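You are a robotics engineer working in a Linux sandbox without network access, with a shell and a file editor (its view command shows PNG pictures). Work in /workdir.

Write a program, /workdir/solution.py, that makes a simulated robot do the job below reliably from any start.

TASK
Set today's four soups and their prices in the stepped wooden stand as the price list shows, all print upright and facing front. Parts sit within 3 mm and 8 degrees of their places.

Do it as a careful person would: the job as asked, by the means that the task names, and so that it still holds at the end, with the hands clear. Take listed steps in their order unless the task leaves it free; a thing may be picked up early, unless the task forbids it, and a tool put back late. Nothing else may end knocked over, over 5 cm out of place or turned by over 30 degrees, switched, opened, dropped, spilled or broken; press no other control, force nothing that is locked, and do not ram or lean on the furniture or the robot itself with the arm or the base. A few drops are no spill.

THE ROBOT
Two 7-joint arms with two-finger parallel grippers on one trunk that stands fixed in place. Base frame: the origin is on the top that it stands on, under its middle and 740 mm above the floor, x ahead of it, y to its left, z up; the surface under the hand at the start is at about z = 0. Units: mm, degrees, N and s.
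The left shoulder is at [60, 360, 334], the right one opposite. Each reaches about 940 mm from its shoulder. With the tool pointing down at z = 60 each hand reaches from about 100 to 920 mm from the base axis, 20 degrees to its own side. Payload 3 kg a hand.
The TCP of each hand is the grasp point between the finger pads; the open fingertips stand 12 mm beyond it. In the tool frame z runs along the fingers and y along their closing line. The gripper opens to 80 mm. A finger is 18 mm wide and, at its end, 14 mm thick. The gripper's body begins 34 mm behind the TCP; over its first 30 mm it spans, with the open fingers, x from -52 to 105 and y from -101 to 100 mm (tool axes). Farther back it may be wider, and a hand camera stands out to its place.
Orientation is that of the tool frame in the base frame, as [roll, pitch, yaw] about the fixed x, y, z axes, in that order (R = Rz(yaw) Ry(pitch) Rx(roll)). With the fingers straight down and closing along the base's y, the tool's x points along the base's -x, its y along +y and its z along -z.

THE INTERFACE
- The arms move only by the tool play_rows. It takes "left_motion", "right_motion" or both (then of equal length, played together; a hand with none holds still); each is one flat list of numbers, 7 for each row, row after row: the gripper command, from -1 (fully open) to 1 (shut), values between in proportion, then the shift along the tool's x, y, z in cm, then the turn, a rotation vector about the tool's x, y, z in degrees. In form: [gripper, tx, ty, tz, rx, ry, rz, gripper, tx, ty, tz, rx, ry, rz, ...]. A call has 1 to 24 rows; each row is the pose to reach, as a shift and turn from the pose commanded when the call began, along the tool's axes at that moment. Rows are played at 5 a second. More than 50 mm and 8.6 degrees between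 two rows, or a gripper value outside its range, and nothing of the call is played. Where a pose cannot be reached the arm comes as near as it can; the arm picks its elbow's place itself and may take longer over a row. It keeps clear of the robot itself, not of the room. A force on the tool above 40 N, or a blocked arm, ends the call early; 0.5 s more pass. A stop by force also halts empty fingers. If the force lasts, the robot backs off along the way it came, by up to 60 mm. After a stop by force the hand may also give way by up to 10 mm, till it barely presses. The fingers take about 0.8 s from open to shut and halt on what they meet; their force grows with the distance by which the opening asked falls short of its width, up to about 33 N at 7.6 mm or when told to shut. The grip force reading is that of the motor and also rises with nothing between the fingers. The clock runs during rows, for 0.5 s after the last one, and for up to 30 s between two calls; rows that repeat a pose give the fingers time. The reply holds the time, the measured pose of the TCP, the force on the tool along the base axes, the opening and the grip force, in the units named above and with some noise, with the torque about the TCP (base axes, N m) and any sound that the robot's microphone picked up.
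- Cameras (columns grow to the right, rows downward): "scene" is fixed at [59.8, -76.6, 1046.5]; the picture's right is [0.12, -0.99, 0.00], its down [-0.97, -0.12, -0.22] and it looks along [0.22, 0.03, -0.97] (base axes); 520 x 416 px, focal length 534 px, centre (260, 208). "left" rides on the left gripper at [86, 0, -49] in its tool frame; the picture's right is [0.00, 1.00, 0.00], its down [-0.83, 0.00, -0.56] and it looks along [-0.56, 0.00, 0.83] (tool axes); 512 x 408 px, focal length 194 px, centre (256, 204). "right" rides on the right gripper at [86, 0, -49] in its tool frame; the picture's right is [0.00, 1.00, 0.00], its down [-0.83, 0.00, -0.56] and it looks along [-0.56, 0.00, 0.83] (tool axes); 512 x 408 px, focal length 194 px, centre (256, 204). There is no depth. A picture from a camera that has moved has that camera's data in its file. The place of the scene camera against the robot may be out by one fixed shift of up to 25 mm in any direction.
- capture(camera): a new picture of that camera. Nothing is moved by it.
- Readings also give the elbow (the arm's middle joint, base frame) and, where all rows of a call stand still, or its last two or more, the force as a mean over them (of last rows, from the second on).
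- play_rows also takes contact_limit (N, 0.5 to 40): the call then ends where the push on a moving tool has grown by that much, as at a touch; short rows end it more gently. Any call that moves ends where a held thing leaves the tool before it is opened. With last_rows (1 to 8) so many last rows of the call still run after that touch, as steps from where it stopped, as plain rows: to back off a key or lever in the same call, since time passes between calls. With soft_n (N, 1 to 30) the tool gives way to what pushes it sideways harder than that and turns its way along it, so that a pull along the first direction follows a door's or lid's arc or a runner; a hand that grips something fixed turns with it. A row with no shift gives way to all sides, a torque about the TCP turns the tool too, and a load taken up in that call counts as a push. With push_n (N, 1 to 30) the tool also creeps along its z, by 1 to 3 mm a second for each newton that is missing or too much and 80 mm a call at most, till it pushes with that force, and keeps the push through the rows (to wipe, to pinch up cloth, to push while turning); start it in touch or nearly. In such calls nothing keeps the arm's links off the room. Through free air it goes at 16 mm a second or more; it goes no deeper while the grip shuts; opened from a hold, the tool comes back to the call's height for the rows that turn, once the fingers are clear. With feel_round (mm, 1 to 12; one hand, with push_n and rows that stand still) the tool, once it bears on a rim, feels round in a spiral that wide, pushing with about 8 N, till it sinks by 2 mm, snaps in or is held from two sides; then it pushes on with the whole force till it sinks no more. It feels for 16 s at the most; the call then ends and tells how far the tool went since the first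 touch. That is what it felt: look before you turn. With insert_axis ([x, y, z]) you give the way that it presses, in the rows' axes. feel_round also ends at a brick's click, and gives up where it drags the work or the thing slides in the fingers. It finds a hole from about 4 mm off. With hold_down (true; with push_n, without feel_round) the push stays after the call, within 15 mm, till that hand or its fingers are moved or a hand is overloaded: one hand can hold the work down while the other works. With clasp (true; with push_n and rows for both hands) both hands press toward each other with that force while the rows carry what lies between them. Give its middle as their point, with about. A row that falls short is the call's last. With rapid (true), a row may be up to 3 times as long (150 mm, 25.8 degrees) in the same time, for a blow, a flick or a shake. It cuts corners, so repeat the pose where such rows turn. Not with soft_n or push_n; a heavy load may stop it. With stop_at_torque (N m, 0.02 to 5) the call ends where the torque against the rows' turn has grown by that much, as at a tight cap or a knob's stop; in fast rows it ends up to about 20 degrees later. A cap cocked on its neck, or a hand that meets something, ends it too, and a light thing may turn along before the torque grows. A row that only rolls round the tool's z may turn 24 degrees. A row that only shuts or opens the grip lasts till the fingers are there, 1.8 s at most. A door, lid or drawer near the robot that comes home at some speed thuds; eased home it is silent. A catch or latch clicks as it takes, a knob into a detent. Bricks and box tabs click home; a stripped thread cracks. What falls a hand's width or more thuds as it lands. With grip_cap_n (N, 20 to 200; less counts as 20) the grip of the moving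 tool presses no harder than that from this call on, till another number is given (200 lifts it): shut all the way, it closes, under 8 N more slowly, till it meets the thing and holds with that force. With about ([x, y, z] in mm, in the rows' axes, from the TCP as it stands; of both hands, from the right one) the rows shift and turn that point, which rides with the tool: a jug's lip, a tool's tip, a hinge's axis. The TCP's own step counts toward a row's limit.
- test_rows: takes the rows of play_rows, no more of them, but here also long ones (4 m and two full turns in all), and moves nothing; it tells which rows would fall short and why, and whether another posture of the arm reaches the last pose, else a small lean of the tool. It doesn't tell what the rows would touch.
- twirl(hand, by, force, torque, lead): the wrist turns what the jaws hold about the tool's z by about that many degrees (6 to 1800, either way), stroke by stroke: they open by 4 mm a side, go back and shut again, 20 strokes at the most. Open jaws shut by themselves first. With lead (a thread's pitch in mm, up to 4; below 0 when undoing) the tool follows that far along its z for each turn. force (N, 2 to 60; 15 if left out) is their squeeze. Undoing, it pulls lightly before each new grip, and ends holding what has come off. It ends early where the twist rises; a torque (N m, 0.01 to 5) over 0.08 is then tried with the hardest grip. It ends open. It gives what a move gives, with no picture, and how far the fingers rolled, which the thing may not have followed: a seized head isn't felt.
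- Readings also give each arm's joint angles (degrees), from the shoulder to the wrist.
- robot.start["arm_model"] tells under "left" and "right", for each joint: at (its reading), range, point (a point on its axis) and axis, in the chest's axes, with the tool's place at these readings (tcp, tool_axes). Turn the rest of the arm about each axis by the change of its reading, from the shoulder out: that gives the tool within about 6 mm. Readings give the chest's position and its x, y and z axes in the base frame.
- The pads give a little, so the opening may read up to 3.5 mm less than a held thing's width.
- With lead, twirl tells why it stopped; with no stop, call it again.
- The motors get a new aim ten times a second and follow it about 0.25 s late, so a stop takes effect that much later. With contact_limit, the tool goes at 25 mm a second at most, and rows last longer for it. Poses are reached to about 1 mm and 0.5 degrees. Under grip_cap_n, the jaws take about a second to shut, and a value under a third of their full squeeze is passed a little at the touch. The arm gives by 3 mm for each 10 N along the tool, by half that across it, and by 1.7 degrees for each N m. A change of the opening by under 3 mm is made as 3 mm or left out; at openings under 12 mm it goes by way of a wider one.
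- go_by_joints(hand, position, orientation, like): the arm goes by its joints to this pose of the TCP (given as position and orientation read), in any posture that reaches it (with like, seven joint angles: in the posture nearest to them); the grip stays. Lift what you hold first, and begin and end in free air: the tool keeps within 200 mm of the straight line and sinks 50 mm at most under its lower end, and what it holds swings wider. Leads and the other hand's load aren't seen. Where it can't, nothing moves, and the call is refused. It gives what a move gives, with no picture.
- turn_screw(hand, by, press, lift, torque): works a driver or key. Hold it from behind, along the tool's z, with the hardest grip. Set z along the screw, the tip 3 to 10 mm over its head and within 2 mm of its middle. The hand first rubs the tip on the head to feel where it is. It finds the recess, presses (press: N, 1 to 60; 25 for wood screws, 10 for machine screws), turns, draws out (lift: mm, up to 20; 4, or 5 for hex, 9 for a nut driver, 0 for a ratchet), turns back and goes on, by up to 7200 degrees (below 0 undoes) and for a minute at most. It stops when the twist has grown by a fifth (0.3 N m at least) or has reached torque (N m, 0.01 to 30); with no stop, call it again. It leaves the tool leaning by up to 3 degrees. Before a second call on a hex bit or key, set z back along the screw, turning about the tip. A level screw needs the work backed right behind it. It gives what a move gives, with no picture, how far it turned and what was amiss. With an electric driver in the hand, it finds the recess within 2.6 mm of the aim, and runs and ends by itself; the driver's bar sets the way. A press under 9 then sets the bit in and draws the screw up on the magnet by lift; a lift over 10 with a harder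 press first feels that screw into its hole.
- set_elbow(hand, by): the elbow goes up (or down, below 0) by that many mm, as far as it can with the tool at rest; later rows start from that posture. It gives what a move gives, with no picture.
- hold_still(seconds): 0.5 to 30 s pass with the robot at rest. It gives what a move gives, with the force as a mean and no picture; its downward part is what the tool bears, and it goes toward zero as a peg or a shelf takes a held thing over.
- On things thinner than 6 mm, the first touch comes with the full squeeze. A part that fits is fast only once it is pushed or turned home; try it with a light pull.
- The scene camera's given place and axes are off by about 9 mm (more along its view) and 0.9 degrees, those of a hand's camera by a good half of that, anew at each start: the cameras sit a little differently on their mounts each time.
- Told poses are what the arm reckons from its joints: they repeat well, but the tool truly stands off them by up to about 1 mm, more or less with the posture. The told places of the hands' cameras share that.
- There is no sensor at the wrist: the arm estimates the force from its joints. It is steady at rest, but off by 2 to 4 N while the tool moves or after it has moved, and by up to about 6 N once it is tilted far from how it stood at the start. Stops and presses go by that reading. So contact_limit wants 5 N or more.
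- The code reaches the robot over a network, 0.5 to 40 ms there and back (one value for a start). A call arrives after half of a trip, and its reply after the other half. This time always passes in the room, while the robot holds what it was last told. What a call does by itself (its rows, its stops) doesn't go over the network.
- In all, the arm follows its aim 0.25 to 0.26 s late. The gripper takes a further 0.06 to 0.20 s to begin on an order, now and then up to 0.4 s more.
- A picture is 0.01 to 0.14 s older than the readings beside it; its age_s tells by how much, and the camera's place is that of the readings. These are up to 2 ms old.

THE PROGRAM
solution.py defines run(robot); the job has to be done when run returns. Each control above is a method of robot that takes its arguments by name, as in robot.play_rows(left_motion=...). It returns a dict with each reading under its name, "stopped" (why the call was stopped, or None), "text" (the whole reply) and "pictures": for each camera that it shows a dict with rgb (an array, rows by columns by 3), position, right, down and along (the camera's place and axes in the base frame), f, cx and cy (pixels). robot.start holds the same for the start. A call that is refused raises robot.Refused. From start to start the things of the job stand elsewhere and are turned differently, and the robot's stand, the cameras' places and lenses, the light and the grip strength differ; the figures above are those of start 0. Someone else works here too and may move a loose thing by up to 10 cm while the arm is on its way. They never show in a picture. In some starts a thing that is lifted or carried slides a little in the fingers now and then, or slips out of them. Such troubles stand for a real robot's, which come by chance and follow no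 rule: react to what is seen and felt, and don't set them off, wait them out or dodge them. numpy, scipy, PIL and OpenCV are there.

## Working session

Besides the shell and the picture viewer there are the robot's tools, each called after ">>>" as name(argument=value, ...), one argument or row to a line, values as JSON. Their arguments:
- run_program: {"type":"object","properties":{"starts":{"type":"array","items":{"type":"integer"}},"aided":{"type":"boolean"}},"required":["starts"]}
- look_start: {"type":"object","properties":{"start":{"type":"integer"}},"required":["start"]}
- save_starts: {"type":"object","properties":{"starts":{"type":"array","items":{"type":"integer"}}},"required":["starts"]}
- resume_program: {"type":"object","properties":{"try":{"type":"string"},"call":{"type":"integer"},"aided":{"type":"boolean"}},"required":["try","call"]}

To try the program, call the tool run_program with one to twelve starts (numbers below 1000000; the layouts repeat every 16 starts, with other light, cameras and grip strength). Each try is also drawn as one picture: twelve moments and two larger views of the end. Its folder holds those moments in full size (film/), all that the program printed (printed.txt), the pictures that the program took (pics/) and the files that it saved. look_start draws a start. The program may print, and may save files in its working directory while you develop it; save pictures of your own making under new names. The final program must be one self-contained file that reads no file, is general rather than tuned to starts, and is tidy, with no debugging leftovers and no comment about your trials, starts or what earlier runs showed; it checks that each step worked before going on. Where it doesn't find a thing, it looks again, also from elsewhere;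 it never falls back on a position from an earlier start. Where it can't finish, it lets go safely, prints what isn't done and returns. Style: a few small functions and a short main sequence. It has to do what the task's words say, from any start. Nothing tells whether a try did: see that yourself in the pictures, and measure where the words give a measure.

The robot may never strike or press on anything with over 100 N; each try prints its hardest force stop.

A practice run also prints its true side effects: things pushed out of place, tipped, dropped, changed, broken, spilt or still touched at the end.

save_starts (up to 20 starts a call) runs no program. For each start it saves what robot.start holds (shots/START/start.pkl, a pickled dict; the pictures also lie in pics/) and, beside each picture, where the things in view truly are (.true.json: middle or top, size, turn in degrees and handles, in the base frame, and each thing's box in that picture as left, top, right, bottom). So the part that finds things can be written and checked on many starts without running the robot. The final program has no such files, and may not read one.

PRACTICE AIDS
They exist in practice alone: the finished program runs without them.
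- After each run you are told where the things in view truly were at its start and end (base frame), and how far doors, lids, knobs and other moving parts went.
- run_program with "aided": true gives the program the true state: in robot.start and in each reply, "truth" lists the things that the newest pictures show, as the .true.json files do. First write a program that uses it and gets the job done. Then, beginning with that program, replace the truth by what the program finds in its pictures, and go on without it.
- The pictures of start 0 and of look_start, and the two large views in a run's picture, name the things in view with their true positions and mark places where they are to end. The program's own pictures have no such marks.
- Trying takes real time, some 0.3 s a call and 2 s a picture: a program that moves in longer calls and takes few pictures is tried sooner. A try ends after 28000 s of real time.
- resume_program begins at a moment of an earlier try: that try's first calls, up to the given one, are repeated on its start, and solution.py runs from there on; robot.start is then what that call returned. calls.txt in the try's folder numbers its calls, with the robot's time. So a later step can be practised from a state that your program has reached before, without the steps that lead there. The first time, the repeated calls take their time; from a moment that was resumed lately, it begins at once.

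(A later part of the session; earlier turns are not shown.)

```bash
cd /workdir; grep -v inspect runs/034_start137/notes.txt | cut -c1-230 | head -130
```

```text
 313  38 c172 !!NoWay no free way for the left arm [508, 501, 159] look_around/look_around/survey/read_parts/look/travel
 313  38 c172 !!NoWay no free way for the left arm [508, 501, 159] look_around/look_around/survey/read_parts/look/travel
 369  43 c196 survey parts 21 placed 0 matched 18 of 18 clutter 38 unread 1 lying cpu 151
 369  43 c196 relay right [209.5, 204.3, 18.0] [0.0, 0.0, 1.0] [180.0, -101.5, 18.0] 295.28 31.88
 413  44 c204 take 1.0 [0.2, -0.5, -0.0] [71.0, 6.0, 7.0, 141.0, -30.0, 34.0, -148.0]
 423  44 c211 gripped 16 16.0 25.53 [-0.4, -0.5, 0.6, 0.1, 0.2, -0.2]
 440  44 c220 set [-0.4, 0.4, -2.3]
 447  45 c226 stands [-0.0, -3.8, 0.0, -0.0, -0.0, -0.4]
 451  46 c229 relay right [154.8, 282.2, 18.0] [-0.0, 0.0, 1.0] [180.0, 163.0, 18.0] 538.5 144.53
 460  47 c234 take 0.62 [0.6, 0.6, 1.9] [37.0, 30.0, 39.0, 122.0, 3.0, 11.0, -67.0]
 463  47 c237 !!NoWay the right arm cannot go down here [154, 271, 160] persevere/work/fill_next/relay/take/lower
 463  47 c237 relay right [154.8, 282.2, 18.0] [-0.0, 0.0, 1.0] [180.0, 128.0, 18.0] 639.57 151.07
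 471  48 c241 take 0.7 [1.0, 0.6, 4.7] [49.0, 27.0, 27.0, 121.0, 2.0, 16.0, -62.0]
 473  48 c244 !!NoWay the right arm cannot go down here [159, 269, 155] persevere/work/fill_next/relay/take/lower
 473  48 c244 relay right [154.8, 282.2, 18.0] [-0.0, 0.0, 1.0] [180.0, 128.0, 18.0] 641.98 132.32
 486  49 c249 take 0.78 [0.2, 0.2, 1.5] [23.0, 38.0, 52.0, 120.0, 6.0, 19.0, 58.0]
 493  49 c254 !!NoWay the right arm cannot go down here [160, 262, 59] persevere/work/fill_next/relay/take/lower
 495  49 c255 == (0, 4) left [196.9, -294.8] 337.37 0.6700000166893005
 508  50 c262 take 0.94 [0.4, 0.8, -1.0] [17.0, 50.0, 58.0, 118.0, 9.0, 3.0, 107.0]
 519  50 c269 gripped 16 16.0 16.0 [-0.0, -0.3, 0.4, 0.2, 0.2, -0.0]
 532  51 c277 aim 0.96 [-0.0, -0.4, -0.0]
 539  52 c283 aim 0.86 [-0.2, -0.6, 0.1]
 541  52 c287 insert [0.2, -0.2, -0.3, -0.2, -0.1, -0.3] [1.2, 0.9, -1.1]
 546  53 c292 aim 0.95 [-0.2, 0.5, -0.1]
 546  53 c292 seated [90.0, -1.0, 0.8, -0.3] [51.0, 0.5, 5.0, 20.9] [89.8, 1.2, 4.4, -13.5]
 546  53 c292 == (0, 3) left [431.7, -36.9] 80.65 0.7599999904632568
 552  54 c296 take 0.9 [0.8, -0.6, 1.8] [48.0, 15.0, -1.0, 129.0, 0.0, 37.0, 0.0]
 560  54 c301 gripped 16 16.0 16.0 [0.5, -0.2, 0.6, 0.1, 0.1, -0.2]
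 563  54 c303 !!Misfit the fingers did not get a part free [431, -38, 55] run/persevere/work/fill_next/deliver/take
 703  69 c375 survey parts 20 placed 1 matched 17 of 17 clutter 35 unread 0 lying cpu 224
 703  69 c375 == (0, 3) left [432.4, -39.2] 82.93 0.7599999904632568
 735  70 c382 take 1.0 [0.6, -0.4, 1.2] [42.0, 15.0, 5.0, 128.0, -2.0, 37.0, -178.0]
 744  70 c387 gripped 16 16.0 16.0 [-0.1, -0.4, -0.1, -0.1, 0.0, 0.0]
 749  70 c390 !!Trouble a part slipped out of the fingers [469, 68, 157] visit/travel/hop/hop/go_to/call
 867  83 c449 survey parts 20 placed 1 matched 17 of 17 clutter 35 unread 1 lying [518.1, -7.2, 12.0, 1.0, -0.0, 0.0] cpu 279
 867  83 c449 relay right [518.1, -7.2, 12.0] [1.0, -0.0, 0.0] [460.0, -257.0, 12.0] 195.1 22.19
 909  84 c456 take 0.47 [-0.0, 0.5, -0.0] [49.0, 19.0, -11.0, 125.0, -3.0, 30.0, 44.0]
 917  84 c461 gripped 16 16.0 33.95 [-0.5, 0.3, -0.2, -0.0, -0.0, -0.2]
 930  84 c468 set [-0.8, -0.7, 0.4]
 936  85 c474 stands [-0.0, 4.1, -4.9, 0.0, 57.7, -170.5]
 939  86 c477 relay left [73.7, -77.8, 18.0] [0.0, -0.0, 1.0] [250.0, -117.0, 18.0] 150.03 22.65
 954  87 c484 take 0.71 [0.4, -0.6, -5.0] [62.0, 6.0, 18.0, 139.0, 6.0, 59.0, -167.0]
 965  87 c491 gripped 24 24.0 24.0 [-0.7, -0.1, -0.0, 0.1, -0.1, -0.2]
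 978  87 c499 set [0.7, -0.1, 0.1]
 985  88 c505 stands [0.4, 0.0, -0.0, 0.0, 0.0, -1.9]
 989  89 c509 == (0, 3) left [250.0, -117.5] 85.18 0.7799999713897705
 995  90 c513 take 0.96 [0.2, -0.3, -2.9] [66.0, 11.0, 2.0, 135.0, -1.0, 35.0, -81.0]
1004  90 c518 gripped 16 16.0 16.0 [-0.3, 0.3, 0.3, -0.2, -0.0, -0.1]
1016  91 c526 aim 0.96 [-0.6, -0.8, 0.0]
1023  92 c532 aim 0.89 [0.2, 0.4, -0.2]
1025  92 c536 insert [0.4, -0.3, 8.1, -0.0, -0.0, -0.1] [-2.2, 2.2, 2.6]
1028  92 c537 felt [0.7, -0.3, -0.5, -0.1, 0.0, -0.6] stopped in row 4 (left hand): it sank and bears again, or is held from two sides
1033  93 c542 aim 0.94 [0.0, -0.4, 0.1]
1033  93 c542 seated [45.0, -0.1, 0.1, -0.1] [55.1, 0.3, 5.0, 21.3] [57.5, -3.7, 3.1, -20.3]
1033  93 c542 relay left [258.9, -172.1, 18.0] [-0.0, 0.0, 1.0] [285.0, -152.0, 18.0] 61.46 20.03
1044  94 c547 take 0.9 [0.1, 0.8, -3.3] [67.0, 18.0, 3.0, 124.0, -2.0, 38.0, -2.0]
1052  94 c552 gripped 24 24.0 24.0 [-0.6, 0.5, 0.2, -0.2, -0.0, -0.1]
1055  94 c554 !!Trouble a part slipped out of the fingers [259, -171, 131] relay/take/visit/slide/call
1178 106 c605 !!NoWay no free way for the right arm look_around/look_around/survey/cover/look/travel
1204 109 c616 survey parts 19 placed 2 matched 16 of 16 clutter 37 unread 2 lying [453.2, -256.5, 12.0, -1.0, 0.0, 0.0] [175.8, -180.6, 8.0, -0.0, -1.0, 0.0] cpu 398
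1204 109 c616 relay left [175.8, -180.6, 8.0] [-0.0, -1.0, 0.0] [250.0, -117.0, 8.0] 145.76 83.49
1245 110 c623 take 0.69 [-0.4, 0.0, 0.0] [74.0, 19.0, -1.0, 124.0, 0.0, 37.0, 18.0]
1255 110 c630 gripped 23 24.0 24.0 [0.3, 0.1, 0.4, 0.0, 0.1, 0.1]
1268 110 c638 set [-0.4, -0.3, -0.3]
1275 111 c644 stands [0.3, 0.0, 0.7, -0.0, -0.6, -0.0]
1278 112 c647 relay right [250.0, -117.7, 8.0] [0.0, -1.0, -0.0] [320.0, -257.0, 19.3] 277.48 33.35
1295 113 c656 take 0.74 [-0.1, 0.0, 0.0] [-69.0, 46.0, 86.0, 156.0, -40.0, 36.0, -71.0]
1308 113 c663 gripped 23 24.0 24.0 [0.3, -0.1, -0.2, -0.1, -0.2, -0.0]
1313 113 c667 !!NoWay go_by_joints was refused: it found no way there; nothing moved [364, -114, 143] visit/travel/hop/go_to/call
1327 113 c674 set [-1.3, -0.2, 0.9]
1334 114 c680 stands [-0.0, -3.9, -2.3, 13.0, -0.4, 3.5]
1337 115 c683 == (0, 2) right [359.1, -37.8] 149.82 0.6899999976158142
1344 116 c688 take 0.9 [-0.4, -0.4, 0.4] [64.0, -1.0, -18.0, 156.0, -10.0, 14.0, 19.0]
1352 116 c693 gripped 16 16.0 16.0 [0.2, -0.3, 0.3, -0.0, -0.1, 0.4]
1360 117 c698 aim 0.89 [-0.7, -0.6, -0.1]
1366 118 c704 aim 0.79 [0.3, -0.1, 0.1]
1369 118 c708 insert [0.5, -0.1, -0.5, -0.1, -0.3, 0.1] [-1.3, -0.8, 4.6]
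1373 119 c713 aim 0.88 [-0.1, -0.2, -0.1]
1373 119 c713 seated [57.5, 0.1, 0.6, 0.4] [55.1, 0.3, 5.1, 20.7] [55.0, -2.4, 3.5, -21.3]
1373 119 c713 == (0, 0) left [433.3, 538.1] 83.68 0.58
1385 120 c720 take 1.0 [0.7, 0.8, 0.1] [-21.0, -3.0, -5.0, 154.0, -0.0, 29.0, 117.0]
1393 120 c725 gripped 16 16.0 16.0 [0.0, 0.4, -0.5, -0.1, 0.2, -0.0]
1404 121 c731 aim 0.89 [0.4, -0.1, 0.1]
1410 122 c737 aim 0.9 [-0.3, 0.1, -0.1]
1413 122 c741 insert [0.8, -0.2, 7.1, 0.3, 0.4, -0.0] [-0.1, 1.2, 1.8]
1415 122 c742 felt [1.2, 0.4, -0.1, 0.1, -0.6, -0.0] stopped in row 4 (left hand): it sank and bears again, or is held from two sides
1418 122 c743 wiggled [0.8, -0.1, -0.3, -0.0, -0.6, -0.0] None
1423 123 c748 aim 0.85 [-0.1, 0.1, 0.1]
1423 123 c748 seated [100.0, -0.4, -0.5, 0.1] [100.0, -0.1, 0.3, -0.2] [100.0, 0.2, 0.8, -0.7]
1423 123 c748 == (1, 4) left [323.4, -259.4] 75.82 0.7200000286102295
1429 124 c752 take 0.96 [-0.0, 0.2, -4.0] [66.0, 33.0, 1.0, 98.0, -1.0, 48.0, -48.0]
1437 124 c757 gripped 16 16.0 16.0 [0.6, -0.1, 0.2, 0.0, -0.1, -0.0]
1444 125 c762 aim 0.89 [1.3, 0.3, -0.1]
1450 126 c768 aim 0.62 [-0.9, -0.2, 0.3]
1453 126 c772 insert [-0.0, -0.4, -0.2, 0.2, -0.3, 0.3] [0.0, 0.1, 2.8]
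1457 127 c777 aim 0.91 [0.6, -0.1, -0.2]
1457 127 c777 seated [72.5, -0.1, 0.1, -0.5] [62.5, 2.2, 3.4, 21.0] [75.5, -0.9, 5.7, -18.5]
1457 127 c777 relay right [99.3, 77.6, 18.0] [0.0, -0.0, 1.0] [390.0, -82.0, 18.0] 122.72 15.24
1472 128 c785 take 0.88 [-0.4, 0.2, -4.6] [7.0, 22.0, 76.0, 139.0, -26.0, 51.0, -153.0]
1480 128 c790 gripped 24 24.0 24.0 [0.0, 0.5, -0.0, -0.1, -0.2, -0.1]
1495 128 c798 set [0.9, -0.7, 0.0]
1501 129 c804 stands [0.8, 0.9, -0.0, 0.0, 0.0, 1.5]
1504 130 c807 == (1, 3) right [389.2, -81.3] 51.36 0.5699999928474426
1511 131 c812 take 0.96 [0.0, -1.5, 3.9] [29.0, -1.0, 12.0, 150.0, 0.0, 30.0, -63.0]
1519 131 c817 gripped 16 16.0 16.0 [0.1, -0.4, 0.0, -0.1, -0.2, 0.1]
1527 132 c822 aim 0.95 [-0.8, -0.4, 0.0]
1533 133 c828 aim 0.84 [0.1, 0.2, -0.0]
1535 133 c832 insert [0.2, -0.0, -0.2, -0.1, -0.1, 0.1] [-1.7, -0.5, 6.3]
1540 134 c837 aim 0.94 [0.0, -0.2, 0.0]
1540 134 c837 seated [57.5, -0.3, -0.2, -0.4] [61.2, 0.4, 5.0, 18.8] [60.0, -3.2, 3.3, -20.3]
1540 134 c837 relay right [486.6, -24.8, 18.0] [-0.0, -0.0, 1.0] [390.0, -82.0, 18.0] 53.21 12.36
1546 135 c841 take 0.76 [-0.5, -0.5, -0.8] [40.0, 14.0, -2.0, 129.0, 0.0, 36.0, 7.0]
1554 135 c846 gripped 24 24.0 24.0 [-0.4, -0.0, -0.3, 0.0, -0.3, -0.0]
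1568 135 c853 set [0.2, -0.2, 0.3]
1574 136 c859 stands [-0.8, -0.2, -0.0, 0.0, -0.0, -3.7]
1580 137 c863 == (1, 2) right [390.8, -82.1] 47.39 0.7099999785423279
1590 138 c870 take 0.9 [1.4, 0.2, 3.8] [33.0, -0.0, 7.0, 150.0, 0.0, 30.0, -138.0]
1599 138 c875 gripped 16 16.0 16.0 [-0.1, 0.1, 0.4, -0.1, -0.1, -0.1]
1602 138 c877 !!Misfit the fingers did not get a part free [389, -83, 55] run/persevere/work/fill_next/deliver/take
1699 149 c917 survey parts 15 placed 6 matched 12 of 12 clutter 35 unread 1 lying [453.0, -256.9, 12.0, -1.0, -0.0, 0.0] cpu 494
1699 149 c917 == (1, 2) left [389.6, -82.2] 58.75 0.7099999785423279
1729 150 c924 take 1.0 [0.7, 0.3, -0.1] [51.0, 16.0, 2.0, 127.0, -1.0, 37.0, 56.0]
1738 150 c929 gripped 16 16.0 16.0 [0.1, 0.4, 0.7, 0.1, -0.2, -0.2]
1747 151 c935 aim 0.88 [0.2, -1.0, 0.1]
1752 152 c941 aim 0.62 [0.1, 0.3, -0.2]
1755 152 c945 insert [-0.0, -0.1, -0.2, -0.3, 0.2, 0.1] [-3.5, 0.9, 7.1]
1760 153 c950 aim 0.9 [0.2, -0.2, 0.1]
1760 153 c950 seated [65.0, -0.0, 0.1, -0.1] [62.5, 3.1, 2.7, 21.7] [65.3, -0.9, 5.8, -18.3]
1760 153 c950 relay right [279.9, -5.3, 18.0] [-0.0, -0.0, 1.0] [390.0, -82.0, 18.0] 82.42 16.17
1774 154 c957 take 0.84 [-0.4, -0.6, -0.4] [57.0, -4.0, 1.0, 161.0, -0.0, 12.0, 1.0]
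```

```bash
cd /workdir; cat src/k_job.py
```

```text
# ------------------------------------------------------------------ the job

READABLE = 0.55  # pixels a millimetre
NEAR = 150.0  # parts farther apart are not in each other's way
PATIENCE, DETOURS = 14, 8  # rounds without progress, and moves without progress in a round


def agreement(wanted, part):
    """Above 0 where a part is seen to stand upright and to bear this print; the lower, the less likely it does."""
    if wanted is None or not (part.upright and part.sharp[BOTTOM] and part.sharp[FRONT]):
        return -0.08
    margin = 1 - mismatch(wanted, part.print) / (0.5 if part.bar else 0.65)
    return margin if part.sharp[FRONT] > READABLE else min(margin / 2, -0.01)


def match(world):
    """The loose part for each empty pocket: one whose print agrees, else one worth a better look, else none."""
    places = [place for place in world.wanted if place not in world.placed]
    scores = np.c_[np.full((len(places), len(world.parts)), -9.0), np.full((len(places),) * 2, -3.0)]
    for (row, place), (column, part) in itertools.product(enumerate(places), enumerate(world.parts)):
        if part.bar == (place[1] == 0):
            score = agreement(world.wanted[place], part)
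            least = 0 if part.handled or world.misses(part.bar) else -0.3 * (world.setbacks + 2 * (not part.bar))
            scores[row, column] = score + 2 if score > 0 else score if part.sharp[FRONT] < 0.7 or score > least else -9
    return {places[row]: world.parts[column] for row, column in zip(*linear_sum_assignment(scores, maximize=True))
            if column < len(world.parts)}


def will_be_hemmed_in(rig, part):
    """Whether no hand could get at a part with all pockets filled; it says so only a few times."""
    if part.warnings:
        full = rig.imagine(parts=[], placed={place: Part(BLOCK if place[1] else BAR, None) for place in rig.world.wanted})
        part.warnings = 0 if can(Site.pick, full, part, part.pose) else part.warnings - 1
    return part.warnings > 0


def relay(rig, part, end=None, avoid=()):
    """Set a part down in the open, away from the poses to avoid; tells whether that was possible.

    If it is bound for a pose, it is left nearer to upright, and where it can be read and taken on.
    """
    site = Site(rig, part, part.pose)
    onward = [] if end is None else first(Site(rig, part, end).moves(Site.put, grasps(part, end)), 4)
    spots = [spot for spot in free_spots(rig, part)
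             if all(norm(spot[:2, 3] - where[:2, 3]) > NEAR + part.half[0] for where in avoid)]

    def suits(target):
        if end is None:
            return True
        if turns_needed(part, target.where):
            level = settled(part, target.where)
            return plan_relay(Site(rig, part, level), ways_to_right(part, level), [shift(*level[:2, 3])], suits)
        if turns_needed(part, part.pose):
            return True
        front = rectangles(target.where @ part.faces[FRONT], part.half[::2])[None]
        looks = (value for arm in rig.arms for value, _ in rig.viewpoints(arm, front, gain([0], 1)))
        return (not onward or any(target.put(move.arm, move.grasp) for move in onward)) \
            and (part.sharp[FRONT] > 0.7 or any(value > 0.6 for value in looks))

    kinds = [ways_to_right(part, part.pose), grasps(part, part.pose)] * (not part.stray) + [rough_grasps(site)]
    if move := first(filter(None, (plan_relay(site, holds, spots, suits) for holds in kinds))):
        note("relay", move.arm.name, part.pose[:3, 3], part.pose[2, :3], move.put.where[:3, 3], move.cost, move.put.cost)
        take(rig, move)
        set_down(rig, move.arm, move.put)
    return bool(move)


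def movable(world, where, lowest=0):
    """The parts that may be moved for the sake of another pose: loose ones that are needed, and those from this step up."""
    for place, part in world.placed.items():
        part.pose = world.pocket(place)
    return [part for part in match(world).values() if not (part.stray or part.pose is where)] \
        + [part for place, part in world.placed.items() if place[0] >= lowest]


def rake_out(rig, part):
    """Sweep a part into the open with a bar, if no hand would get at it even with the other parts away."""
    bars = [bar for bar in movable(rig.world, part.pose) if bar.bar]
    if underside(*part.box) < 8 and not can(Site.pick, rig.imagine(parts=[], placed={}), part, settled(part, part.pose)):
        if move := first(filter(None, (plan_rake(rig, part, bar) for bar in bars))):
            note("rake", move.arm.name, part.pose[:3, 3], move.end[:3, 3] - move.put.way[0][:3, 3], move.put.where[:3, 0], move.cost, move.put.cost)
            take(rig, move)
            sweep_with(rig, move)
            part.handled, part.pose = True, move.end @ inverse(move.put.way[0]) @ part.pose
            raise Trouble("a part has been swept out of a tight place")


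def make_room(rig, where, lowest=0):
    """Move a part away from a pose that no hand gets to."""
    above = where[None, :3, 3] + 60 * UP
    gaps = {part: point_gaps(above, *stack([part.box]))[0, 0] for part in movable(rig.world, where, lowest)}
    note("room", where[:3, 3], sorted(gaps.values())[:4])
    if not any(relay(rig, part, avoid=[where]) for part in sorted(gaps, key=gaps.get)[:8] if gaps[part] < NEAR):
        raise Trouble("no hand can get at a part or a pocket")


def clear_strays(rig):
    """Bring a fallen part onto the open table; tells whether there was one."""
    strays = sorted((part for part in rig.world.parts if part.stray), key=lambda part: -part.pose[2, 3])
    while strays and not any(relay(rig, part) for part in strays):
        rake_out(rig, strays[0])
        make_room(rig, strays[0].pose)
    return bool(strays)


def deliver(rig, part, place):
    """Put a part into its pocket, if it is read and one grasp does it."""
    if move := agreement(rig.world.wanted[place], part) > 0 and plan_move(rig, part, rig.world.pocket(place)):
        note("==", place, move.arm.name, part.pose[:2, 3], move.cost, agreement(rig.world.wanted[place], part))
        take(rig, move)
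        insert(rig, move.arm, move.put, place)
    return bool(move)


def fill_next(rig):
    """Make a move towards filling the stand, from its lowest step up and from the mast outwards; tells if there was one."""
    world, matches = rig.world, match(rig.world)
    gap = min((place[0] for place in set(world.wanted) - set(world.placed) - set(matches) if world.setbacks < 4), default=9)
    posts = np.array([(0, 0)] + [arm.shoulder[:2] for arm in rig.arms])
    place = min(matches, key=lambda place: (place[0], norm(world.pocket(place)[:2, 3] - posts, axis=1).min()), default=None)
    if place is None or place[0] > gap:
        return False
    part, end = matches[place], world.pocket(place)
    for its, other in matches.items():
        if other is not part and will_be_hemmed_in(rig, other) and (relay(rig, other, world.pocket(its)) or rake_out(rig, other)):
            return True
    while not can(Site.put, rig, part, end):
        make_room(rig, end, place[0] + 1)
    while not (deliver(rig, part, place) or relay(rig, part, end)):
        rake_out(rig, part)
        make_room(rig, part.pose)
    return True


def displaced_spares(world):
    """Yields the loose parts that the robot has moved or knocked, each with the pose that it came from."""
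    for part in world.parts:
        kin = [other for other in world.originals if other.bar == part.bar and other not in world.placed.values()]
        original = max(kin, default=part, key=lambda other: (other is part) + agreement(other.print, part)
                       - norm(other.home[:3, 3] - part.pose[:3, 3]) / 1e5)
        distance, angle = norm(between(original.home, part.pose).reshape(2, 3), axis=1)
        toppled = original.home[2, 2] > 0.99 and not part.upright
        if toppled or (distance > 25 or angle > 18) and (original.handled or part.handled or distance < 30):
            yield part, original.home


def put_back_next(rig):
    """Make a move towards putting a spare part back; tells whether there was one."""
    for part, home in displaced_spares(rig.world):
        if move := part.upright and part.sharp[BACK] and part.sharp[BOTTOM] and plan_move(rig, part, home):
            note("back", part.pose[:3, 3], home[:3, 3])
            take(rig, move)
            set_down(rig, move.arm, move.put)
        elif not relay(rig, part, home):
            raise Trouble("no hand can get at a spare part")
        return True


def look_around(rig):
    """Find out afresh where everything is."""
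    world = rig.world
    world.headroom = 35 * world.lacks(bar=True)
    if world.setbacks > 1 and len(match(world)) < len(world.wanted) - len(world.placed):
        for part in set(world.parts) - set(match(world).values()):
            part.sharp[:] = 0
    get_bearings(rig)
    if world.placed:
        inspect_stand(rig)
    survey(rig)
    find_strays(rig)
    world.headroom = 0
    world.clutter = [box(*np.transpose(tile), (0, PROP_HEIGHT)) for tile in tiles(world.unexplained(), 50)]
    if not world.begun():
        world.originals, world.props = list(world.parts), world.clutter
        for part in world.parts:
            part.home = part.pose


def work(rig):
    """Look around, then move parts as long as all goes well; tells whether the job was found done."""
    world = rig.world
    world.settled = False
    free_hands(rig)
    look_around(rig)
    counts = []
    while counts[-DETOURS:].count(len(world.placed)) < DETOURS and len(counts) < 60:
        counts.append(len(world.placed))
        full = len(world.placed) == len(world.wanted)
        try:
            if not (clear_strays(rig) or (put_back_next(rig) if full else fill_next(rig))):
                return full and len(counts) == 1
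        except NoWay:
            free_hands(rig)


def persevere(rig):
    """Work in rounds, as long as they bring progress; tells whether the job got done."""
    world, most = rig.world, 0
    while world.setbacks < PATIENCE:
        try:
            if work(rig):
                return True
        except Trouble as trouble:
            print("Looking again:", trouble)
        world.setbacks = 0 if len(world.placed) > most else world.setbacks + 1
        most = max(most, len(world.placed))
    return False


def left_to_do(world):
    empty = [f"step {step + 1} pocket {column + 1}" for step, column in world.wanted if (step, column) not in world.placed]
    return ", ".join(empty) or ("putting the spare parts back" if world.wanted else "reading the price list")


def withdraw(rig):
    """Set down what the hands hold, and raise them out of the way."""
    for step in [free_hands] + [functools.partial(Rig.rest, arm=arm) for arm in rig.arms]:
        try:
            step(rig)
        except Trouble as trouble:
            print("Not done: clearing the hands, as", trouble)


def run(robot):
    rig = Rig(robot)
    rig.raise_hands()
    if not persevere(rig):
        print("Not done:", left_to_do(rig.world))
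    withdraw(rig)
```

```bash
cd /workdir; cat src/i_plan.py
```

```text
# ------------------------------------------------------------------ choosing how to move a part

LEAST_GAP = 2.5
CARRY_HEIGHT = STAND_HEIGHT + TRAVEL_GAP + 4  # of a part's underside
PALM = stack(hand_boxes(0)[FINGERS:])
PAD = grid((-6, 0, 6), [0], (-8, -3, 2, 7, 10.5))  # points between the pads
TILTS = 0, 12, -12, 24, -24, 35, -35, 48, -48, 58, -58


def hold(part, cost, tool, where, width, span, attitude):
    """A grasp: the fingers pass the part at an opening of span, and hold it at width or more in the pose where."""
    return SimpleNamespace(part=part, cost=cost, tool=tool, in_hand=inverse(tool) @ where, width=width, span=span,
                           attitude=pose((0, 0, 0), attitude[:3, :3]))


def grasps(part, where):
    """Yields the ways to hold a part squarely that rests in this pose, easiest first."""
    up = np.abs(where[2, :3]).argmax()
    offsets = (0,) if up == part.half.argmax() else (0, 25, -25, 42, -42, 55, -55) if part.bar else (0, 7, -7)
    narrow = [axis for axis in range(3) if axis != up and part.half[axis] < 30]
    options = itertools.product(narrow, (0, 180), TILTS, (8, 1), offsets)
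    for cost, across, flip, tilt, depth, offset in sorted(
            (40 * (across != 1) + 2 * abs(tilt) + 8 * (8 - depth) + 2 * abs(offset), across, flip, tilt, depth, offset)
            for across, flip, tilt, depth, offset in options):
        side, width = unit(where[:3, across] * (1, 1, 0)), 2 * part.half[across]
        level = pose(where[:3, 3], np.c_[np.cross(side, -UP), side, -UP]) @ turn(2, flip)
        tips = np.abs(turn(1, tilt)[2, :3]) @ (9, 0, TIP) + LEAST_GAP + 0.2
        tool = level @ shift(offset, 0, -max(part.half[up] - depth, tips - part.half[up])) @ turn(1, tilt)
        grasp = hold(part, cost, tool, where, width, width, where)
        if abs(tilt) < 20 or box_gaps(grasp.in_hand[None, None], part.half[None], PALM) > LEAST_GAP:
            yield grasp


def rough_grasps(site):
    """Yields grasps that may close askew and let a part turn between the pads; they get it out of a tight place or a slant."""
    part, where, random = site.part, site.where, site.rig.random

    def rate(tools):
        """These tool poses centred on the part, with the part's pose, the span, the cost and the flaws of each."""
        local = inverse(where) @ tools
        aside = (local[:, :3, 3] * local[:, :3, 1] * (not part.bar, 1, 1)).sum(1)
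        local[:, :3, 3] -= aside[:, None] * local[:, :3, 1]
        tools, closing = where @ local, np.abs(local[:, :3, 1])
        tilts, rolls = np.degrees(np.arctan2(np.abs(tools[:, 2, :2]), -tools[:, 2, 2:3])).T
        slants = np.degrees(np.arccos(np.minimum(closing[:, int(part.bar):].max(1), 1)))
        along = closing[:, 0] * part.bar
        spans = (2 * closing @ part.half - along * (2 * part.half[0] - 22)) / np.sqrt(np.maximum(1 - along ** 2, 0.1))
        pads = np.clip(0.5 + (part.half - np.abs(apply(local, PAD))).min(2) / 4, 0, 1).sum(1)
        gaps = np.minimum(site.room(tools, spans + 7), box_gaps(tools[:, None] @ PALM[0], PALM[1], stack([part.box]), 9.0).min(1))
        held = np.where((part.bar | (slants < 25))[:, None, None], aligned(where, tools[:, :3, 1], tools[:, :3, 3]), where)
        flaws = np.maximum([LEAST_GAP + 0.6 - gaps, 0.5 - site.leeway(held), 4.5 - pads, spans - 64, rolls - 30, tilts - 62,
                            50 * part.bar * (along + 0.12 - closing[:, 1:].max(1))], 0).sum(0)
        costs = 2 * tilts + 6 * rolls + 3 * slants + np.abs(local[:, 0, 3]) + spans \
            + 20 * np.maximum(10 - pads, 0) + 15 * np.maximum(7 - gaps, 0)
        return tools, held, spans, costs, flaws

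    guesses = pose(where[:3, 3], DOWN[:3, :3]) @ turn(2, random.uniform(0, 360, 4000)) \
        @ twist(random.normal(0, (4, 0, 4, 12, 25, 0), (4000, 6)))
    guesses[:, :3, 3] += np.outer(random.uniform(-0.85, 0.85, 4000), part.half[0] * where[:3, 0]) + 12 * UP
    for weights in ((1, 200), (0, 1)):  # first the easiest grasps, then any that are sound
        tools = climb(guesses, lambda some: -np.dot(weights, rate(some)[3:]),
                      (3, 0, 3, 5, 7, 8), np.geomspace(200, 120, 22), random)
        for tool, held, span, cost, flaw in sorted(zip(*rate(tools)), key=lambda option: option[3]):
            if flaw < 0.4:
                grasp = hold(part, cost, tool, held, 2 * part.half.min(), span, aligned(held, UP, UP))
                yield grasp if clears_table(grasp) else hold(part, cost, tool, held, grasp.width, span, held)


def clears_table(grasp):
    """Whether the hand stays off the table when it sets the part down in the grasp's attitude."""
    poses, halves = stack(hand_boxes(grasp.width))
    return underside(resting(shift(), grasp.part.half, grasp.attitude) @ inverse(grasp.in_hand) @ poses, halves).min() > LEAST_GAP


def ways_up(tool, height):
    """Lines of tool poses that raise a part from this height for carrying: straight up, or out from under something."""
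    top, free = max(CARRY_HEIGHT - height, 50) - 27, shift(*27 * unit(UP - tool[2, 1] * tool[:3, 1])) @ tool
    yield [tool, free, shift(z=top) @ free]
    for x, y in np.concatenate([length * turn(2, np.arange(0, 360, 45))[:, :2, 0] for length in (50, 110)]):
        for bend in (shift(z=top), shift(x, y, 12)):
            yield [tool, free, bend @ free, shift(x, y, top) @ free]


class Site:
    """The surroundings of a pose in which a part is taken or left."""

    def __init__(self, rig, part, where):
        self.rig, self.part, self.where = rig, part, where
        self.obstacles = rig.world.obstacles(part)
        poses, halves = stack(self.obstacles)
        near = point_gaps(where[None, :3, 3], poses, halves)[0] < 230
        self.near, self.bases = (poses[near], halves[near]), np.concatenate([arm.base_balls for arm in rig.arms])

    def room(self, tools, openings):
        """The room to spare around the hand at these tool poses and openings."""
        poses, halves = stack(hand_boxes(0))
        poses, balls = np.tile(poses, (len(tools), 1, 1, 1)), np.r_[self.bases, MAST_BALLS[:10]]
        poses[:, :FINGERS, 1, 3] += np.outer(openings, (-0.5, 0.5, -0.5, 0.5))
        poses = tools[:, None] @ poses
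        to_robot = (point_gaps(balls[:, :3], poses, halves) - balls[:, 3:]).min(1)
        return np.minimum(box_gaps(poses, halves, self.near, 9.0), to_robot).min(1)

    def admits(self, grasp):
        return self.room(grasp.tool[None], [grasp.span + 7])[0] > LEAST_GAP

    def leeway(self, poses):
        """The room to spare around the part, if the closing fingers swing it into these poses."""
        poses, half = shift(z=5) @ np.r_[[self.where], poses][:, None], self.part.half[None]
        to_bases = point_gaps(self.bases[:, :3], poses, half).min((1, 2)) - BASE_RADIUS - 9
        gaps = np.array([box_gaps(poses, half, self.near, 9.0)[:, 0], to_bases])
        return (gaps[:, 1:] - np.minimum(gaps[:, :1] - 1.5, 1.5)).min(0)

    def lets_turn(self, held):
        return self.leeway(self.where @ twist(np.outer((0.3, 0.65, 1), between(self.where, held)))).min() > 0

    def approach(self, arm, tool, in_hand, openings):
        """How an arm gets down to this tool pose, and up again with the part; None if it can't."""
        rig, load = self.rig, [(in_hand, self.part.half)]
        gaps = self.room(np.array([tool] * len(openings)), openings)
        opening, gap = first((round(opening, 1), gap) for opening, gap in zip(openings, gaps) if gap > LEAST_GAP) or (None, None)
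        if not opening or not self.lets_turn(tool @ in_hand) or any(norm(between(tool, failed)) < 10 for failed in arm.failures):
            return None
        empty = rig.scene(arm, self.obstacles, hand_boxes(opening))
        postures, costs = rig.postures(arm, tool, empty, 8)
        if not len(postures) or rig.hand_gaps(tool[None], empty)[0] <= LEAST_GAP:
            return None
        alone, high = rig.scene(arm, self.obstacles, load), rig.airspace(arm, hand_boxes(opening) + load)
        for way in ways_up(tool, underside(tool @ in_hand, self.part.half)):
            tools = np.concatenate([np.linspace(a, b, 9) for a, b in zip(way, way[1:])])[4:]
            if rig.hand_gaps(tools[-1:], high)[0] <= TRAVEL_GAP or rig.hand_gaps(tools, empty).min() <= LEAST_GAP:
                continue
            gaps = rig.hand_gaps(tools, alone)
            for q, cost in list(zip(postures, costs))[:9:4] if gaps.min() > np.clip(gaps[0] - 1.5, -3.5, LEAST_GAP) else ():
                path = arm.follow(q, *way[1:])
                if path is not None and rig.link_gaps(arm, path, empty).min() > 8 \
                        and rig.gaps(arm, path[-1:], high)[0] > TRAVEL_GAP:
                    cost += arm.strain(path[-1]) / 3 + 12 * max(8 - gap, 0) + 4 * (openings[0] - opening) + 20 * (len(way) - 3)
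                    cost += 15 * max(12 - rig.body_gaps(tool[None], empty)[0], 0)
                    return SimpleNamespace(where=self.where, way=way, posture=path[-1], opening=opening, cost=cost)

    def pick(self, arm, grasp):
        return self.approach(arm, grasp.tool, grasp.in_hand, grasp.span + np.array([16, 11, 7]))

    def put(self, arm, grasp):
        return self.approach(arm, self.where @ inverse(grasp.in_hand), grasp.in_hand, [grasp.span + 8])

    def moves(self, step, holds):
        """Yields the arms and grasps, out of these holds, with which a step (pick or put) can be done here."""
        for grasp in holds:
            if self.admits(grasp):
                for arm in self.rig.arms:
                    if approach := step(self, arm, grasp):
                        yield SimpleNamespace(arm=arm, grasp=grasp, pick=approach, cost=grasp.cost + approach.cost)


def can(step, rig, part, where):
    """The easiest plain grasp in which a step (pick or put) can be done with a part in this pose; None if there is none."""
    return first(Site(rig, part, where).moves(step, grasps(part, where)))


def plan_move(rig, part, end):
    """The easiest way to carry a part to a pose in one plain grasp; None if there is none."""
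    source, target, best = Site(rig, part, part.pose), Site(rig, part, end), None
    for grasp, arm in itertools.product(grasps(part, part.pose), rig.arms):
        if best and grasp.cost + 60 > best.cost:
            break
        if source.admits(grasp):
            put = target.put(arm, grasp)
            pick = put and source.pick(arm, grasp)
            if pick and not (best and best.cost < grasp.cost + pick.cost + put.cost):
                best = SimpleNamespace(arm=arm, grasp=grasp, pick=pick, put=put, cost=grasp.cost + pick.cost + put.cost)
    return best


def free_spots(rig, part):
    """Spots on the table with room around them; first those that are roomy, near the part and far from the open edge."""
    _, right, left = rig.world.edges
    spots = grid(range(180, 560, 35), np.arange(right + 50 + part.half[0], left - 50, 35), [20])
    bases = [box((-160, BASE_RADIUS), (-104, 104), (0, 250), shift(*arm.shoulder[:2])) for arm in rig.arms]
    poses, halves = stack(rig.world.obstacles(part)[1:] + bases)
    tall = upper_side(poses, halves) > PROP_HEIGHT + 3
    room = (point_gaps(spots, poses, halves) - np.where(tall, 70, 25)).min(1) - part.half[0]
    costs = norm(spots - part.pose[:3, 3], axis=1) - 8 * np.minimum(room, 50) + 4 * np.maximum(right + 200 - spots[:, 1], 0)
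    costs += rig.random.uniform(0, 60 * part.moves, len(spots))  # so that a move that didn't help is not repeated
    return [shift(*spots[i, :2]) for i in np.argsort(costs) if room[i] > -20 * part.bar]


def turns_needed(part, where):
    """How many quarter turns about the fingers' closing line it takes to bring a part upright."""
    up = where[2, :3]
    return (1, 2 if part.bar else 1, 0 if up[2] > 0 else 2)[np.abs(up).argmax()]


def ways_to_right(part, where):
    """Yields grasps, each with an attitude nearer to upright in which it can leave the part."""
    turns = turns_needed(part, where)
    angles = (90,) if part.bar else (60,) if turns > 1 else (86, 77)  # a block tips the last bit by itself
    for angle, grasp, sense in itertools.product(angles, grasps(part, where), (1, -1)):
        tipped = copy.copy(grasp)
        tipped.attitude = grasp.attitude @ turn(np.abs(grasp.in_hand[1, :3]).argmax(), sense * angle)
        if turns_needed(part, tipped.attitude) < turns and clears_table(tipped):
            yield tipped


def plan_relay(site, holds, spots, suits):
    """A way to take a part from its site with one of these holds, to one of these spots that suits; None if there is none."""
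    rig, part = site.rig, site.part
    moves = sorted(first(site.moves(Site.pick, holds), 8), key=lambda move: move.cost)
    for spot in spots[:40] if moves else ():
        options = []
        for yaw, move in itertools.product(np.arange(0, 360, 60) + 25 * part.moves, moves):
            target = Site(rig, part, resting(spot @ turn(2, yaw), part.half, move.grasp.attitude))
            if put := target.put(move.arm, move.grasp):
                options.append((move.cost + put.cost, target, put, move))
        for _, target, put, move in sorted(options, key=lambda option: option[0]):
            if suits(target):
                move.put = put
                return move


def sweeps(site):
    """The shifts along the table that bring a part to where a hand gets at it, best first."""
    part, level, found = site.part, settled(site.part, site.where), []
    headings = yaw_of(level) + np.arange(0, 360, 90 if part.bar else 22.5)
    for length, along in itertools.product((80, 140), turn(2, headings)[:, :3, 0]):
        poses = np.array([shift(*length * share * along) @ level for share in np.linspace(0.1, 1, 10)])
        if site.leeway(poses).min() > 0 and all(picks := [can(Site.pick, site.rig, part, where) for where in poses[[6, 9]]]):
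            found.append((length + sum(pick.cost for pick in picks), length * along))
    return [sweep for _, sweep in sorted(found, key=lambda option: option[0])]


def rakings(site, move, sweep):
    """Yields the ways in which the bar held in a move can be lowered behind a part and pushed through a sweep."""
    rig, arm, grasp, along = site.rig, move.arm, move.grasp, unit(sweep)
    leans = np.array(sorted(rig.random.normal(0, (0, 0, 0, 20, 30, 15), (400, 6)), key=norm))
    bars = pose(site.where[:3, 3], np.c_[UP, along, np.cross(UP, along)]) @ twist(leans) @ shift(BAR[0]) \
        @ turn(0, rig.random.choice((0, 180), 400)) @ turn(2, 180 * (grasp.in_hand[2, 0] > 0))
    bars[:, 2, 3] -= underside(bars, BAR) - 7
    for _ in range(60):
        bars[box_gaps(bars[:, None], BAR[None], stack([site.part.box]))[:, 0] < 7, :3, 3] -= 2 * along
    tools, scene = bars @ inverse(grasp.in_hand), rig.scene(arm, site.obstacles, hand_boxes(24) + [(grasp.in_hand, BAR)])
    free = np.min([rig.hand_gaps(shift(*share * sweep) @ tools, scene) for share in (0, 0.3, 0.6, 1)], 0) > 5
    for where, lean in first(zip(bars[free], leans[free]), 25):
        if put := Site(rig, grasp.part, where).put(arm, grasp):
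            end = shift(*sweep) @ put.way[0]
            path = arm.follow(put.posture, *put.way[-2::-1], end)
            if path is not None and rig.link_gaps(arm, path, scene).min() > 8:
                yield SimpleNamespace(**vars(move), put=put, end=end, total=move.cost + put.cost + 4 * norm(lean))


def plan_rake(rig, part, bar):
    """A way to take a bar by one end, and to sweep a part into the open with its other end; None if there is none."""
    holds = (grasp for grasp in grasps(bar, bar.pose) if abs(grasp.in_hand[2, 0]) > 0.5 and grasp.in_hand[2, 3] > 31)
    moves = first(Site(rig, bar, bar.pose).moves(Site.pick, holds), 8)
    site = Site(rig.imagine(parts=[other for other in rig.world.parts if other is not bar]), part, part.pose)
    for sweep in sweeps(site)[:8] if moves else ():
        if options := [option for move in moves for option in first(rakings(site, move, sweep), 2)]:
            return min(options, key=lambda option: option.total)
```

View /workdir/runs/034_start137/film.png

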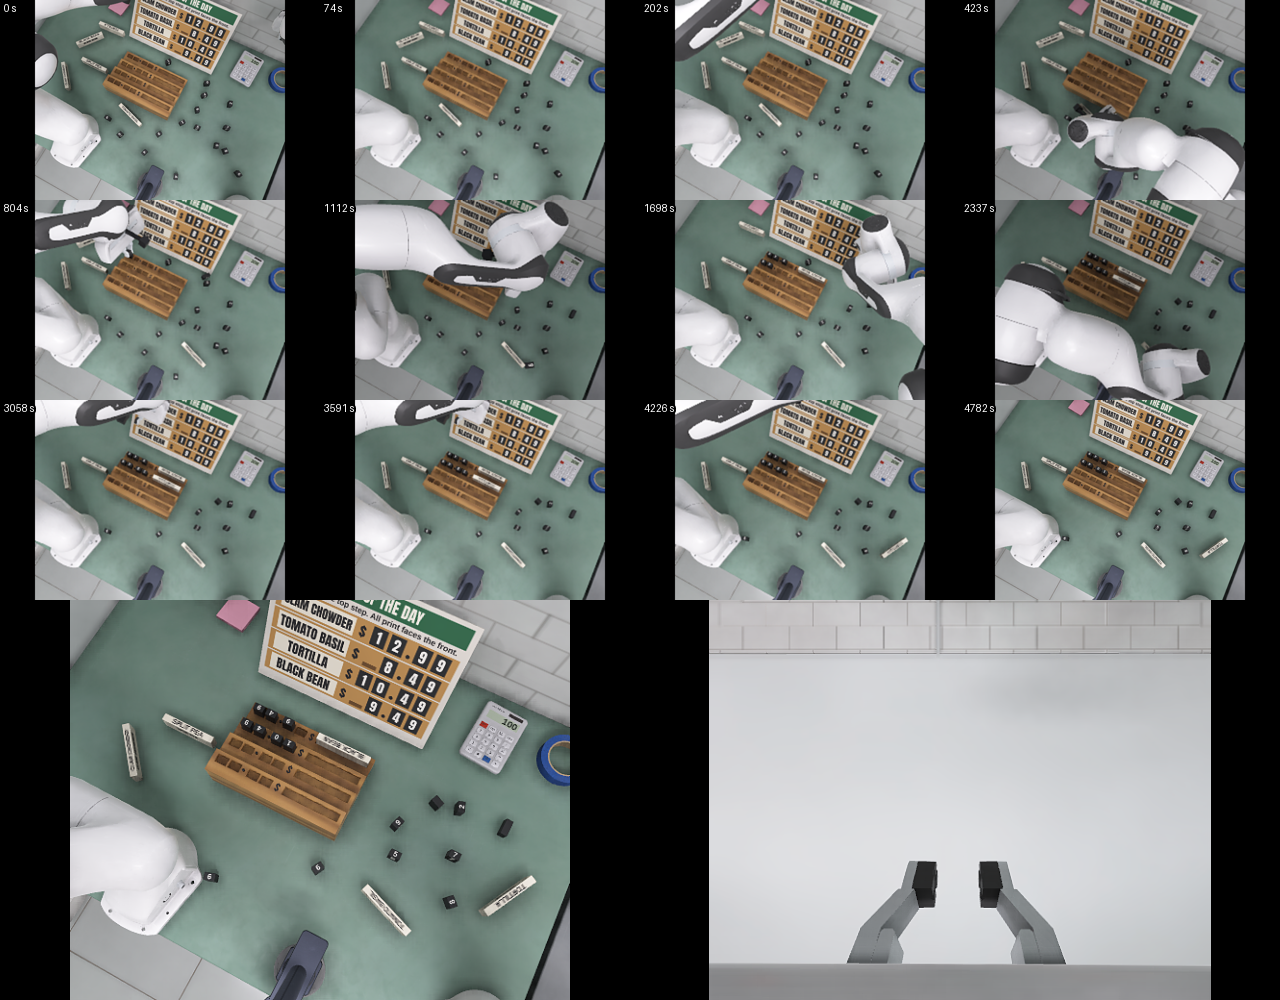

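```bash
cd /workdir; grep -v -E "inspect|aim|gripped|seated|insert" runs/034_start137/notes.txt | cut -c1-230 | awk '$1>=1774 && $1<=3030'
```

```text
1774 154 c957 take 0.84 [-0.4, -0.6, -0.4] [57.0, -4.0, 1.0, 161.0, -0.0, 12.0, 1.0]
1791 154 c967 !!Trouble a part slipped out of the fingers [339, -36, 190] travel/hop/hop/hop/go_to/call
1910 167 c1021 survey parts 14 placed 7 matched 11 of 11 clutter 39 unread 2 lying [452.9, -256.3, 12.0, -1.0, -0.0, 0.0] [434.0, -102.6, 18.0, 0.0, -0.0, -1.0] cpu 571
1910 167 c1021 == (1, 1) left [498.4, 170.7] 188.59 0.6100000143051147
1944 168 c1028 take 0.86 [-0.2, -0.4, 0.3] [-4.0, 3.0, 28.0, 149.0, 6.0, 16.0, -201.0]
1976 171 c1055 == (1, 0) left [526.5, 476.7] 31.41 0.69
1981 172 c1059 take 1.0 [0.4, -0.4, -0.1] [-14.0, 6.0, 0.0, 141.0, 0.0, 32.0, -102.0]
2007 174 c1080 wiggled [0.1, 0.1, -0.0, 0.1, -0.1, -0.1] None
2012 175 c1085 relay right [154.2, 282.3, 18.0] [0.0, 0.0, 1.0] [180.0, 163.0, 18.0] 554.35 98.07
2029 176 c1092 take 0.68 [1.2, -0.0, 4.0] [39.0, 30.0, 37.0, 123.0, 2.0, 10.0, -63.0]
2031 176 c1095 !!NoWay the right arm cannot go down here [155, 271, 160] persevere/work/fill_next/relay/take/lower
2031 176 c1095 relay right [154.2, 282.3, 18.0] [0.0, 0.0, 1.0] [180.0, 128.0, 18.0] 586.15 187.25
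2039 177 c1099 take 0.54 [1.3, 0.3, 2.4] [30.0, 34.0, 46.0, 122.0, 3.0, 10.0, -71.0]
2042 177 c1102 !!NoWay the right arm cannot go down here [150, 276, 164] persevere/work/fill_next/relay/take/lower
2042 177 c1102 relay right [154.2, 282.3, 18.0] [0.0, 0.0, 1.0] [180.0, 128.0, 18.0] 670.82 130.9
2051 178 c1106 take 0.64 [0.6, 0.4, 2.4] [50.0, 27.0, 26.0, 119.0, 4.0, 19.0, -65.0]
2054 178 c1109 !!NoWay the right arm cannot go down here [160, 268, 154] persevere/work/fill_next/relay/take/lower
2054 178 c1109 relay right [154.2, 282.3, 18.0] [0.0, 0.0, 1.0] [180.0, 128.0, 18.0] 663.29 141.37
2068 179 c1115 take 0.73 [0.0, -0.4, -1.3] [20.0, 40.0, 54.0, 120.0, 5.0, 19.0, 58.0]
2071 179 c1118 !!NoWay the right arm cannot go down here [154, 263, 157] persevere/work/fill_next/relay/take/lower
2071 179 c1118 room [154.2, 282.3, 18.0] [89.8, 216.1, 218.9, 233.7]
2071 179 c1118 relay right [117.5, 202.6, 18.0] [-0.0, -0.0, 1.0] [355.0, -47.0, 18.0] 126.49 30.18
2104 180 c1122 take 0.76 [1.0, -1.7, -1.3] [13.0, 39.0, 60.0, 124.0, 3.0, 36.0, 84.0]
2130 180 c1137 set [-0.3, -0.1, -0.6]
2136 181 c1143 stands [-1.4, -0.7, -0.0, 0.0, -0.0, 2.9]
2136 181 c1143 relay right [154.2, 282.3, 18.0] [0.0, 0.0, 1.0] [180.0, 128.0, 18.0] 568.49 174.12
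2150 182 c1148 take 0.68 [1.0, 0.2, 0.3] [34.0, 34.0, 42.0, 124.0, -3.0, 4.0, -68.0]
2152 182 c1151 !!NoWay the right arm cannot go down here [149, 274, 153] persevere/work/fill_next/relay/take/lower
2152 182 c1151 rake right [154.2, 282.3, 18.0] [-59.6, -126.7, 0.0] [0.1, 0.0, 1.0] 262.01 71.24
2179 183 c1156 take 1.0 [0.3, -0.6, 0.3] [64.0, 3.0, 2.0, 142.0, -2.0, 70.0, -2.0]
2190 183 c1163 !!Misfit the fingers did not get a part free [202, -50, 62] run/persevere/work/fill_next/rake_out/take
2306 196 c1214 survey parts 12 placed 9 matched 9 of 9 clutter 37 unread 2 lying [452.9, -256.7, 12.0, -1.0, -0.0, 0.0] [434.2, -102.3, 18.0, 0.0, -0.0, -1.0] cpu 761
2306 196 c1214 rake left [153.9, 282.4, 18.0] [-59.2, -126.9, 0.0] [0.2, 0.1, 1.0] 309.47 179.14
2345 197 c1220 take 1.0 [-0.4, -0.1, 0.0] [-25.0, 29.0, 88.0, 162.0, 13.0, -6.0, 114.0]
2396 197 c1243 !!Trouble a part has been swept out of a tight place [200, 314, 230] run/run/persevere/work/fill_next/rake_out
2416 197 c1252 set [0.1, -0.4, -0.1]
2429 198 c1260 stands [0.3, -0.2, -0.0, 0.0, -0.0, 0.4]
2538 210 c1306 !!NoWay no free way for the right arm [506, -24, 231] look_around/look_around/survey/cover/look/travel
2559 212 c1313 survey parts 12 placed 9 matched 9 of 9 clutter 34 unread 2 lying [452.7, -256.8, 12.0, -1.0, -0.0, 0.0] [434.1, -103.2, 18.0, 0.0, -0.0, -1.0] cpu 871
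2559 212 c1313 room [105.1, 255.7, 18.0] [204.3, 257.1, 282.1, 282.3]
2559 212 c1313 !!Trouble no hand can get at a part or a pocket [318, 252, 144] run/run/persevere/work/fill_next/make_room
2713 225 c1372 survey parts 12 placed 9 matched 9 of 9 clutter 35 unread 2 lying [453.4, -256.8, 12.0, -1.0, -0.0, 0.0] [434.3, -103.3, 18.0, 0.0, -0.0, -1.0] cpu 1013
2713 225 c1372 room [105.7, 254.7, 18.0] [203.4, 257.9, 281.3, 281.5]
2713 225 c1372 !!Trouble no hand can get at a part or a pocket [171, -198, 158] run/run/persevere/work/fill_next/make_room
2869 238 c1426 survey parts 12 placed 9 matched 9 of 9 clutter 34 unread 2 lying [453.5, -256.7, 12.0, -1.0, -0.0, 0.0] [434.1, -103.0, 18.0, 0.0, -0.0, -1.0] cpu 1171
2869 238 c1426 room [105.4, 255.3, 18.0] [204.1, 257.3, 281.8, 282.0]
2869 238 c1426 !!Trouble no hand can get at a part or a pocket [170, -197, 158] run/run/persevere/work/fill_next/make_room
3025 251 c1479 survey parts 12 placed 9 matched 9 of 9 clutter 34 unread 2 lying [453.3, -256.5, 12.0, -1.0, -0.0, 0.0] [434.2, -102.9, 18.0, 0.0, -0.0, -1.0] cpu 1351
3025 251 c1479 room [105.8, 255.5, 18.0] [203.7, 256.9, 281.5, 281.7]
3025 251 c1479 !!Trouble no hand can get at a part or a pocket [76, -86, 146] run/run/persevere/work/fill_next/make_room
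```

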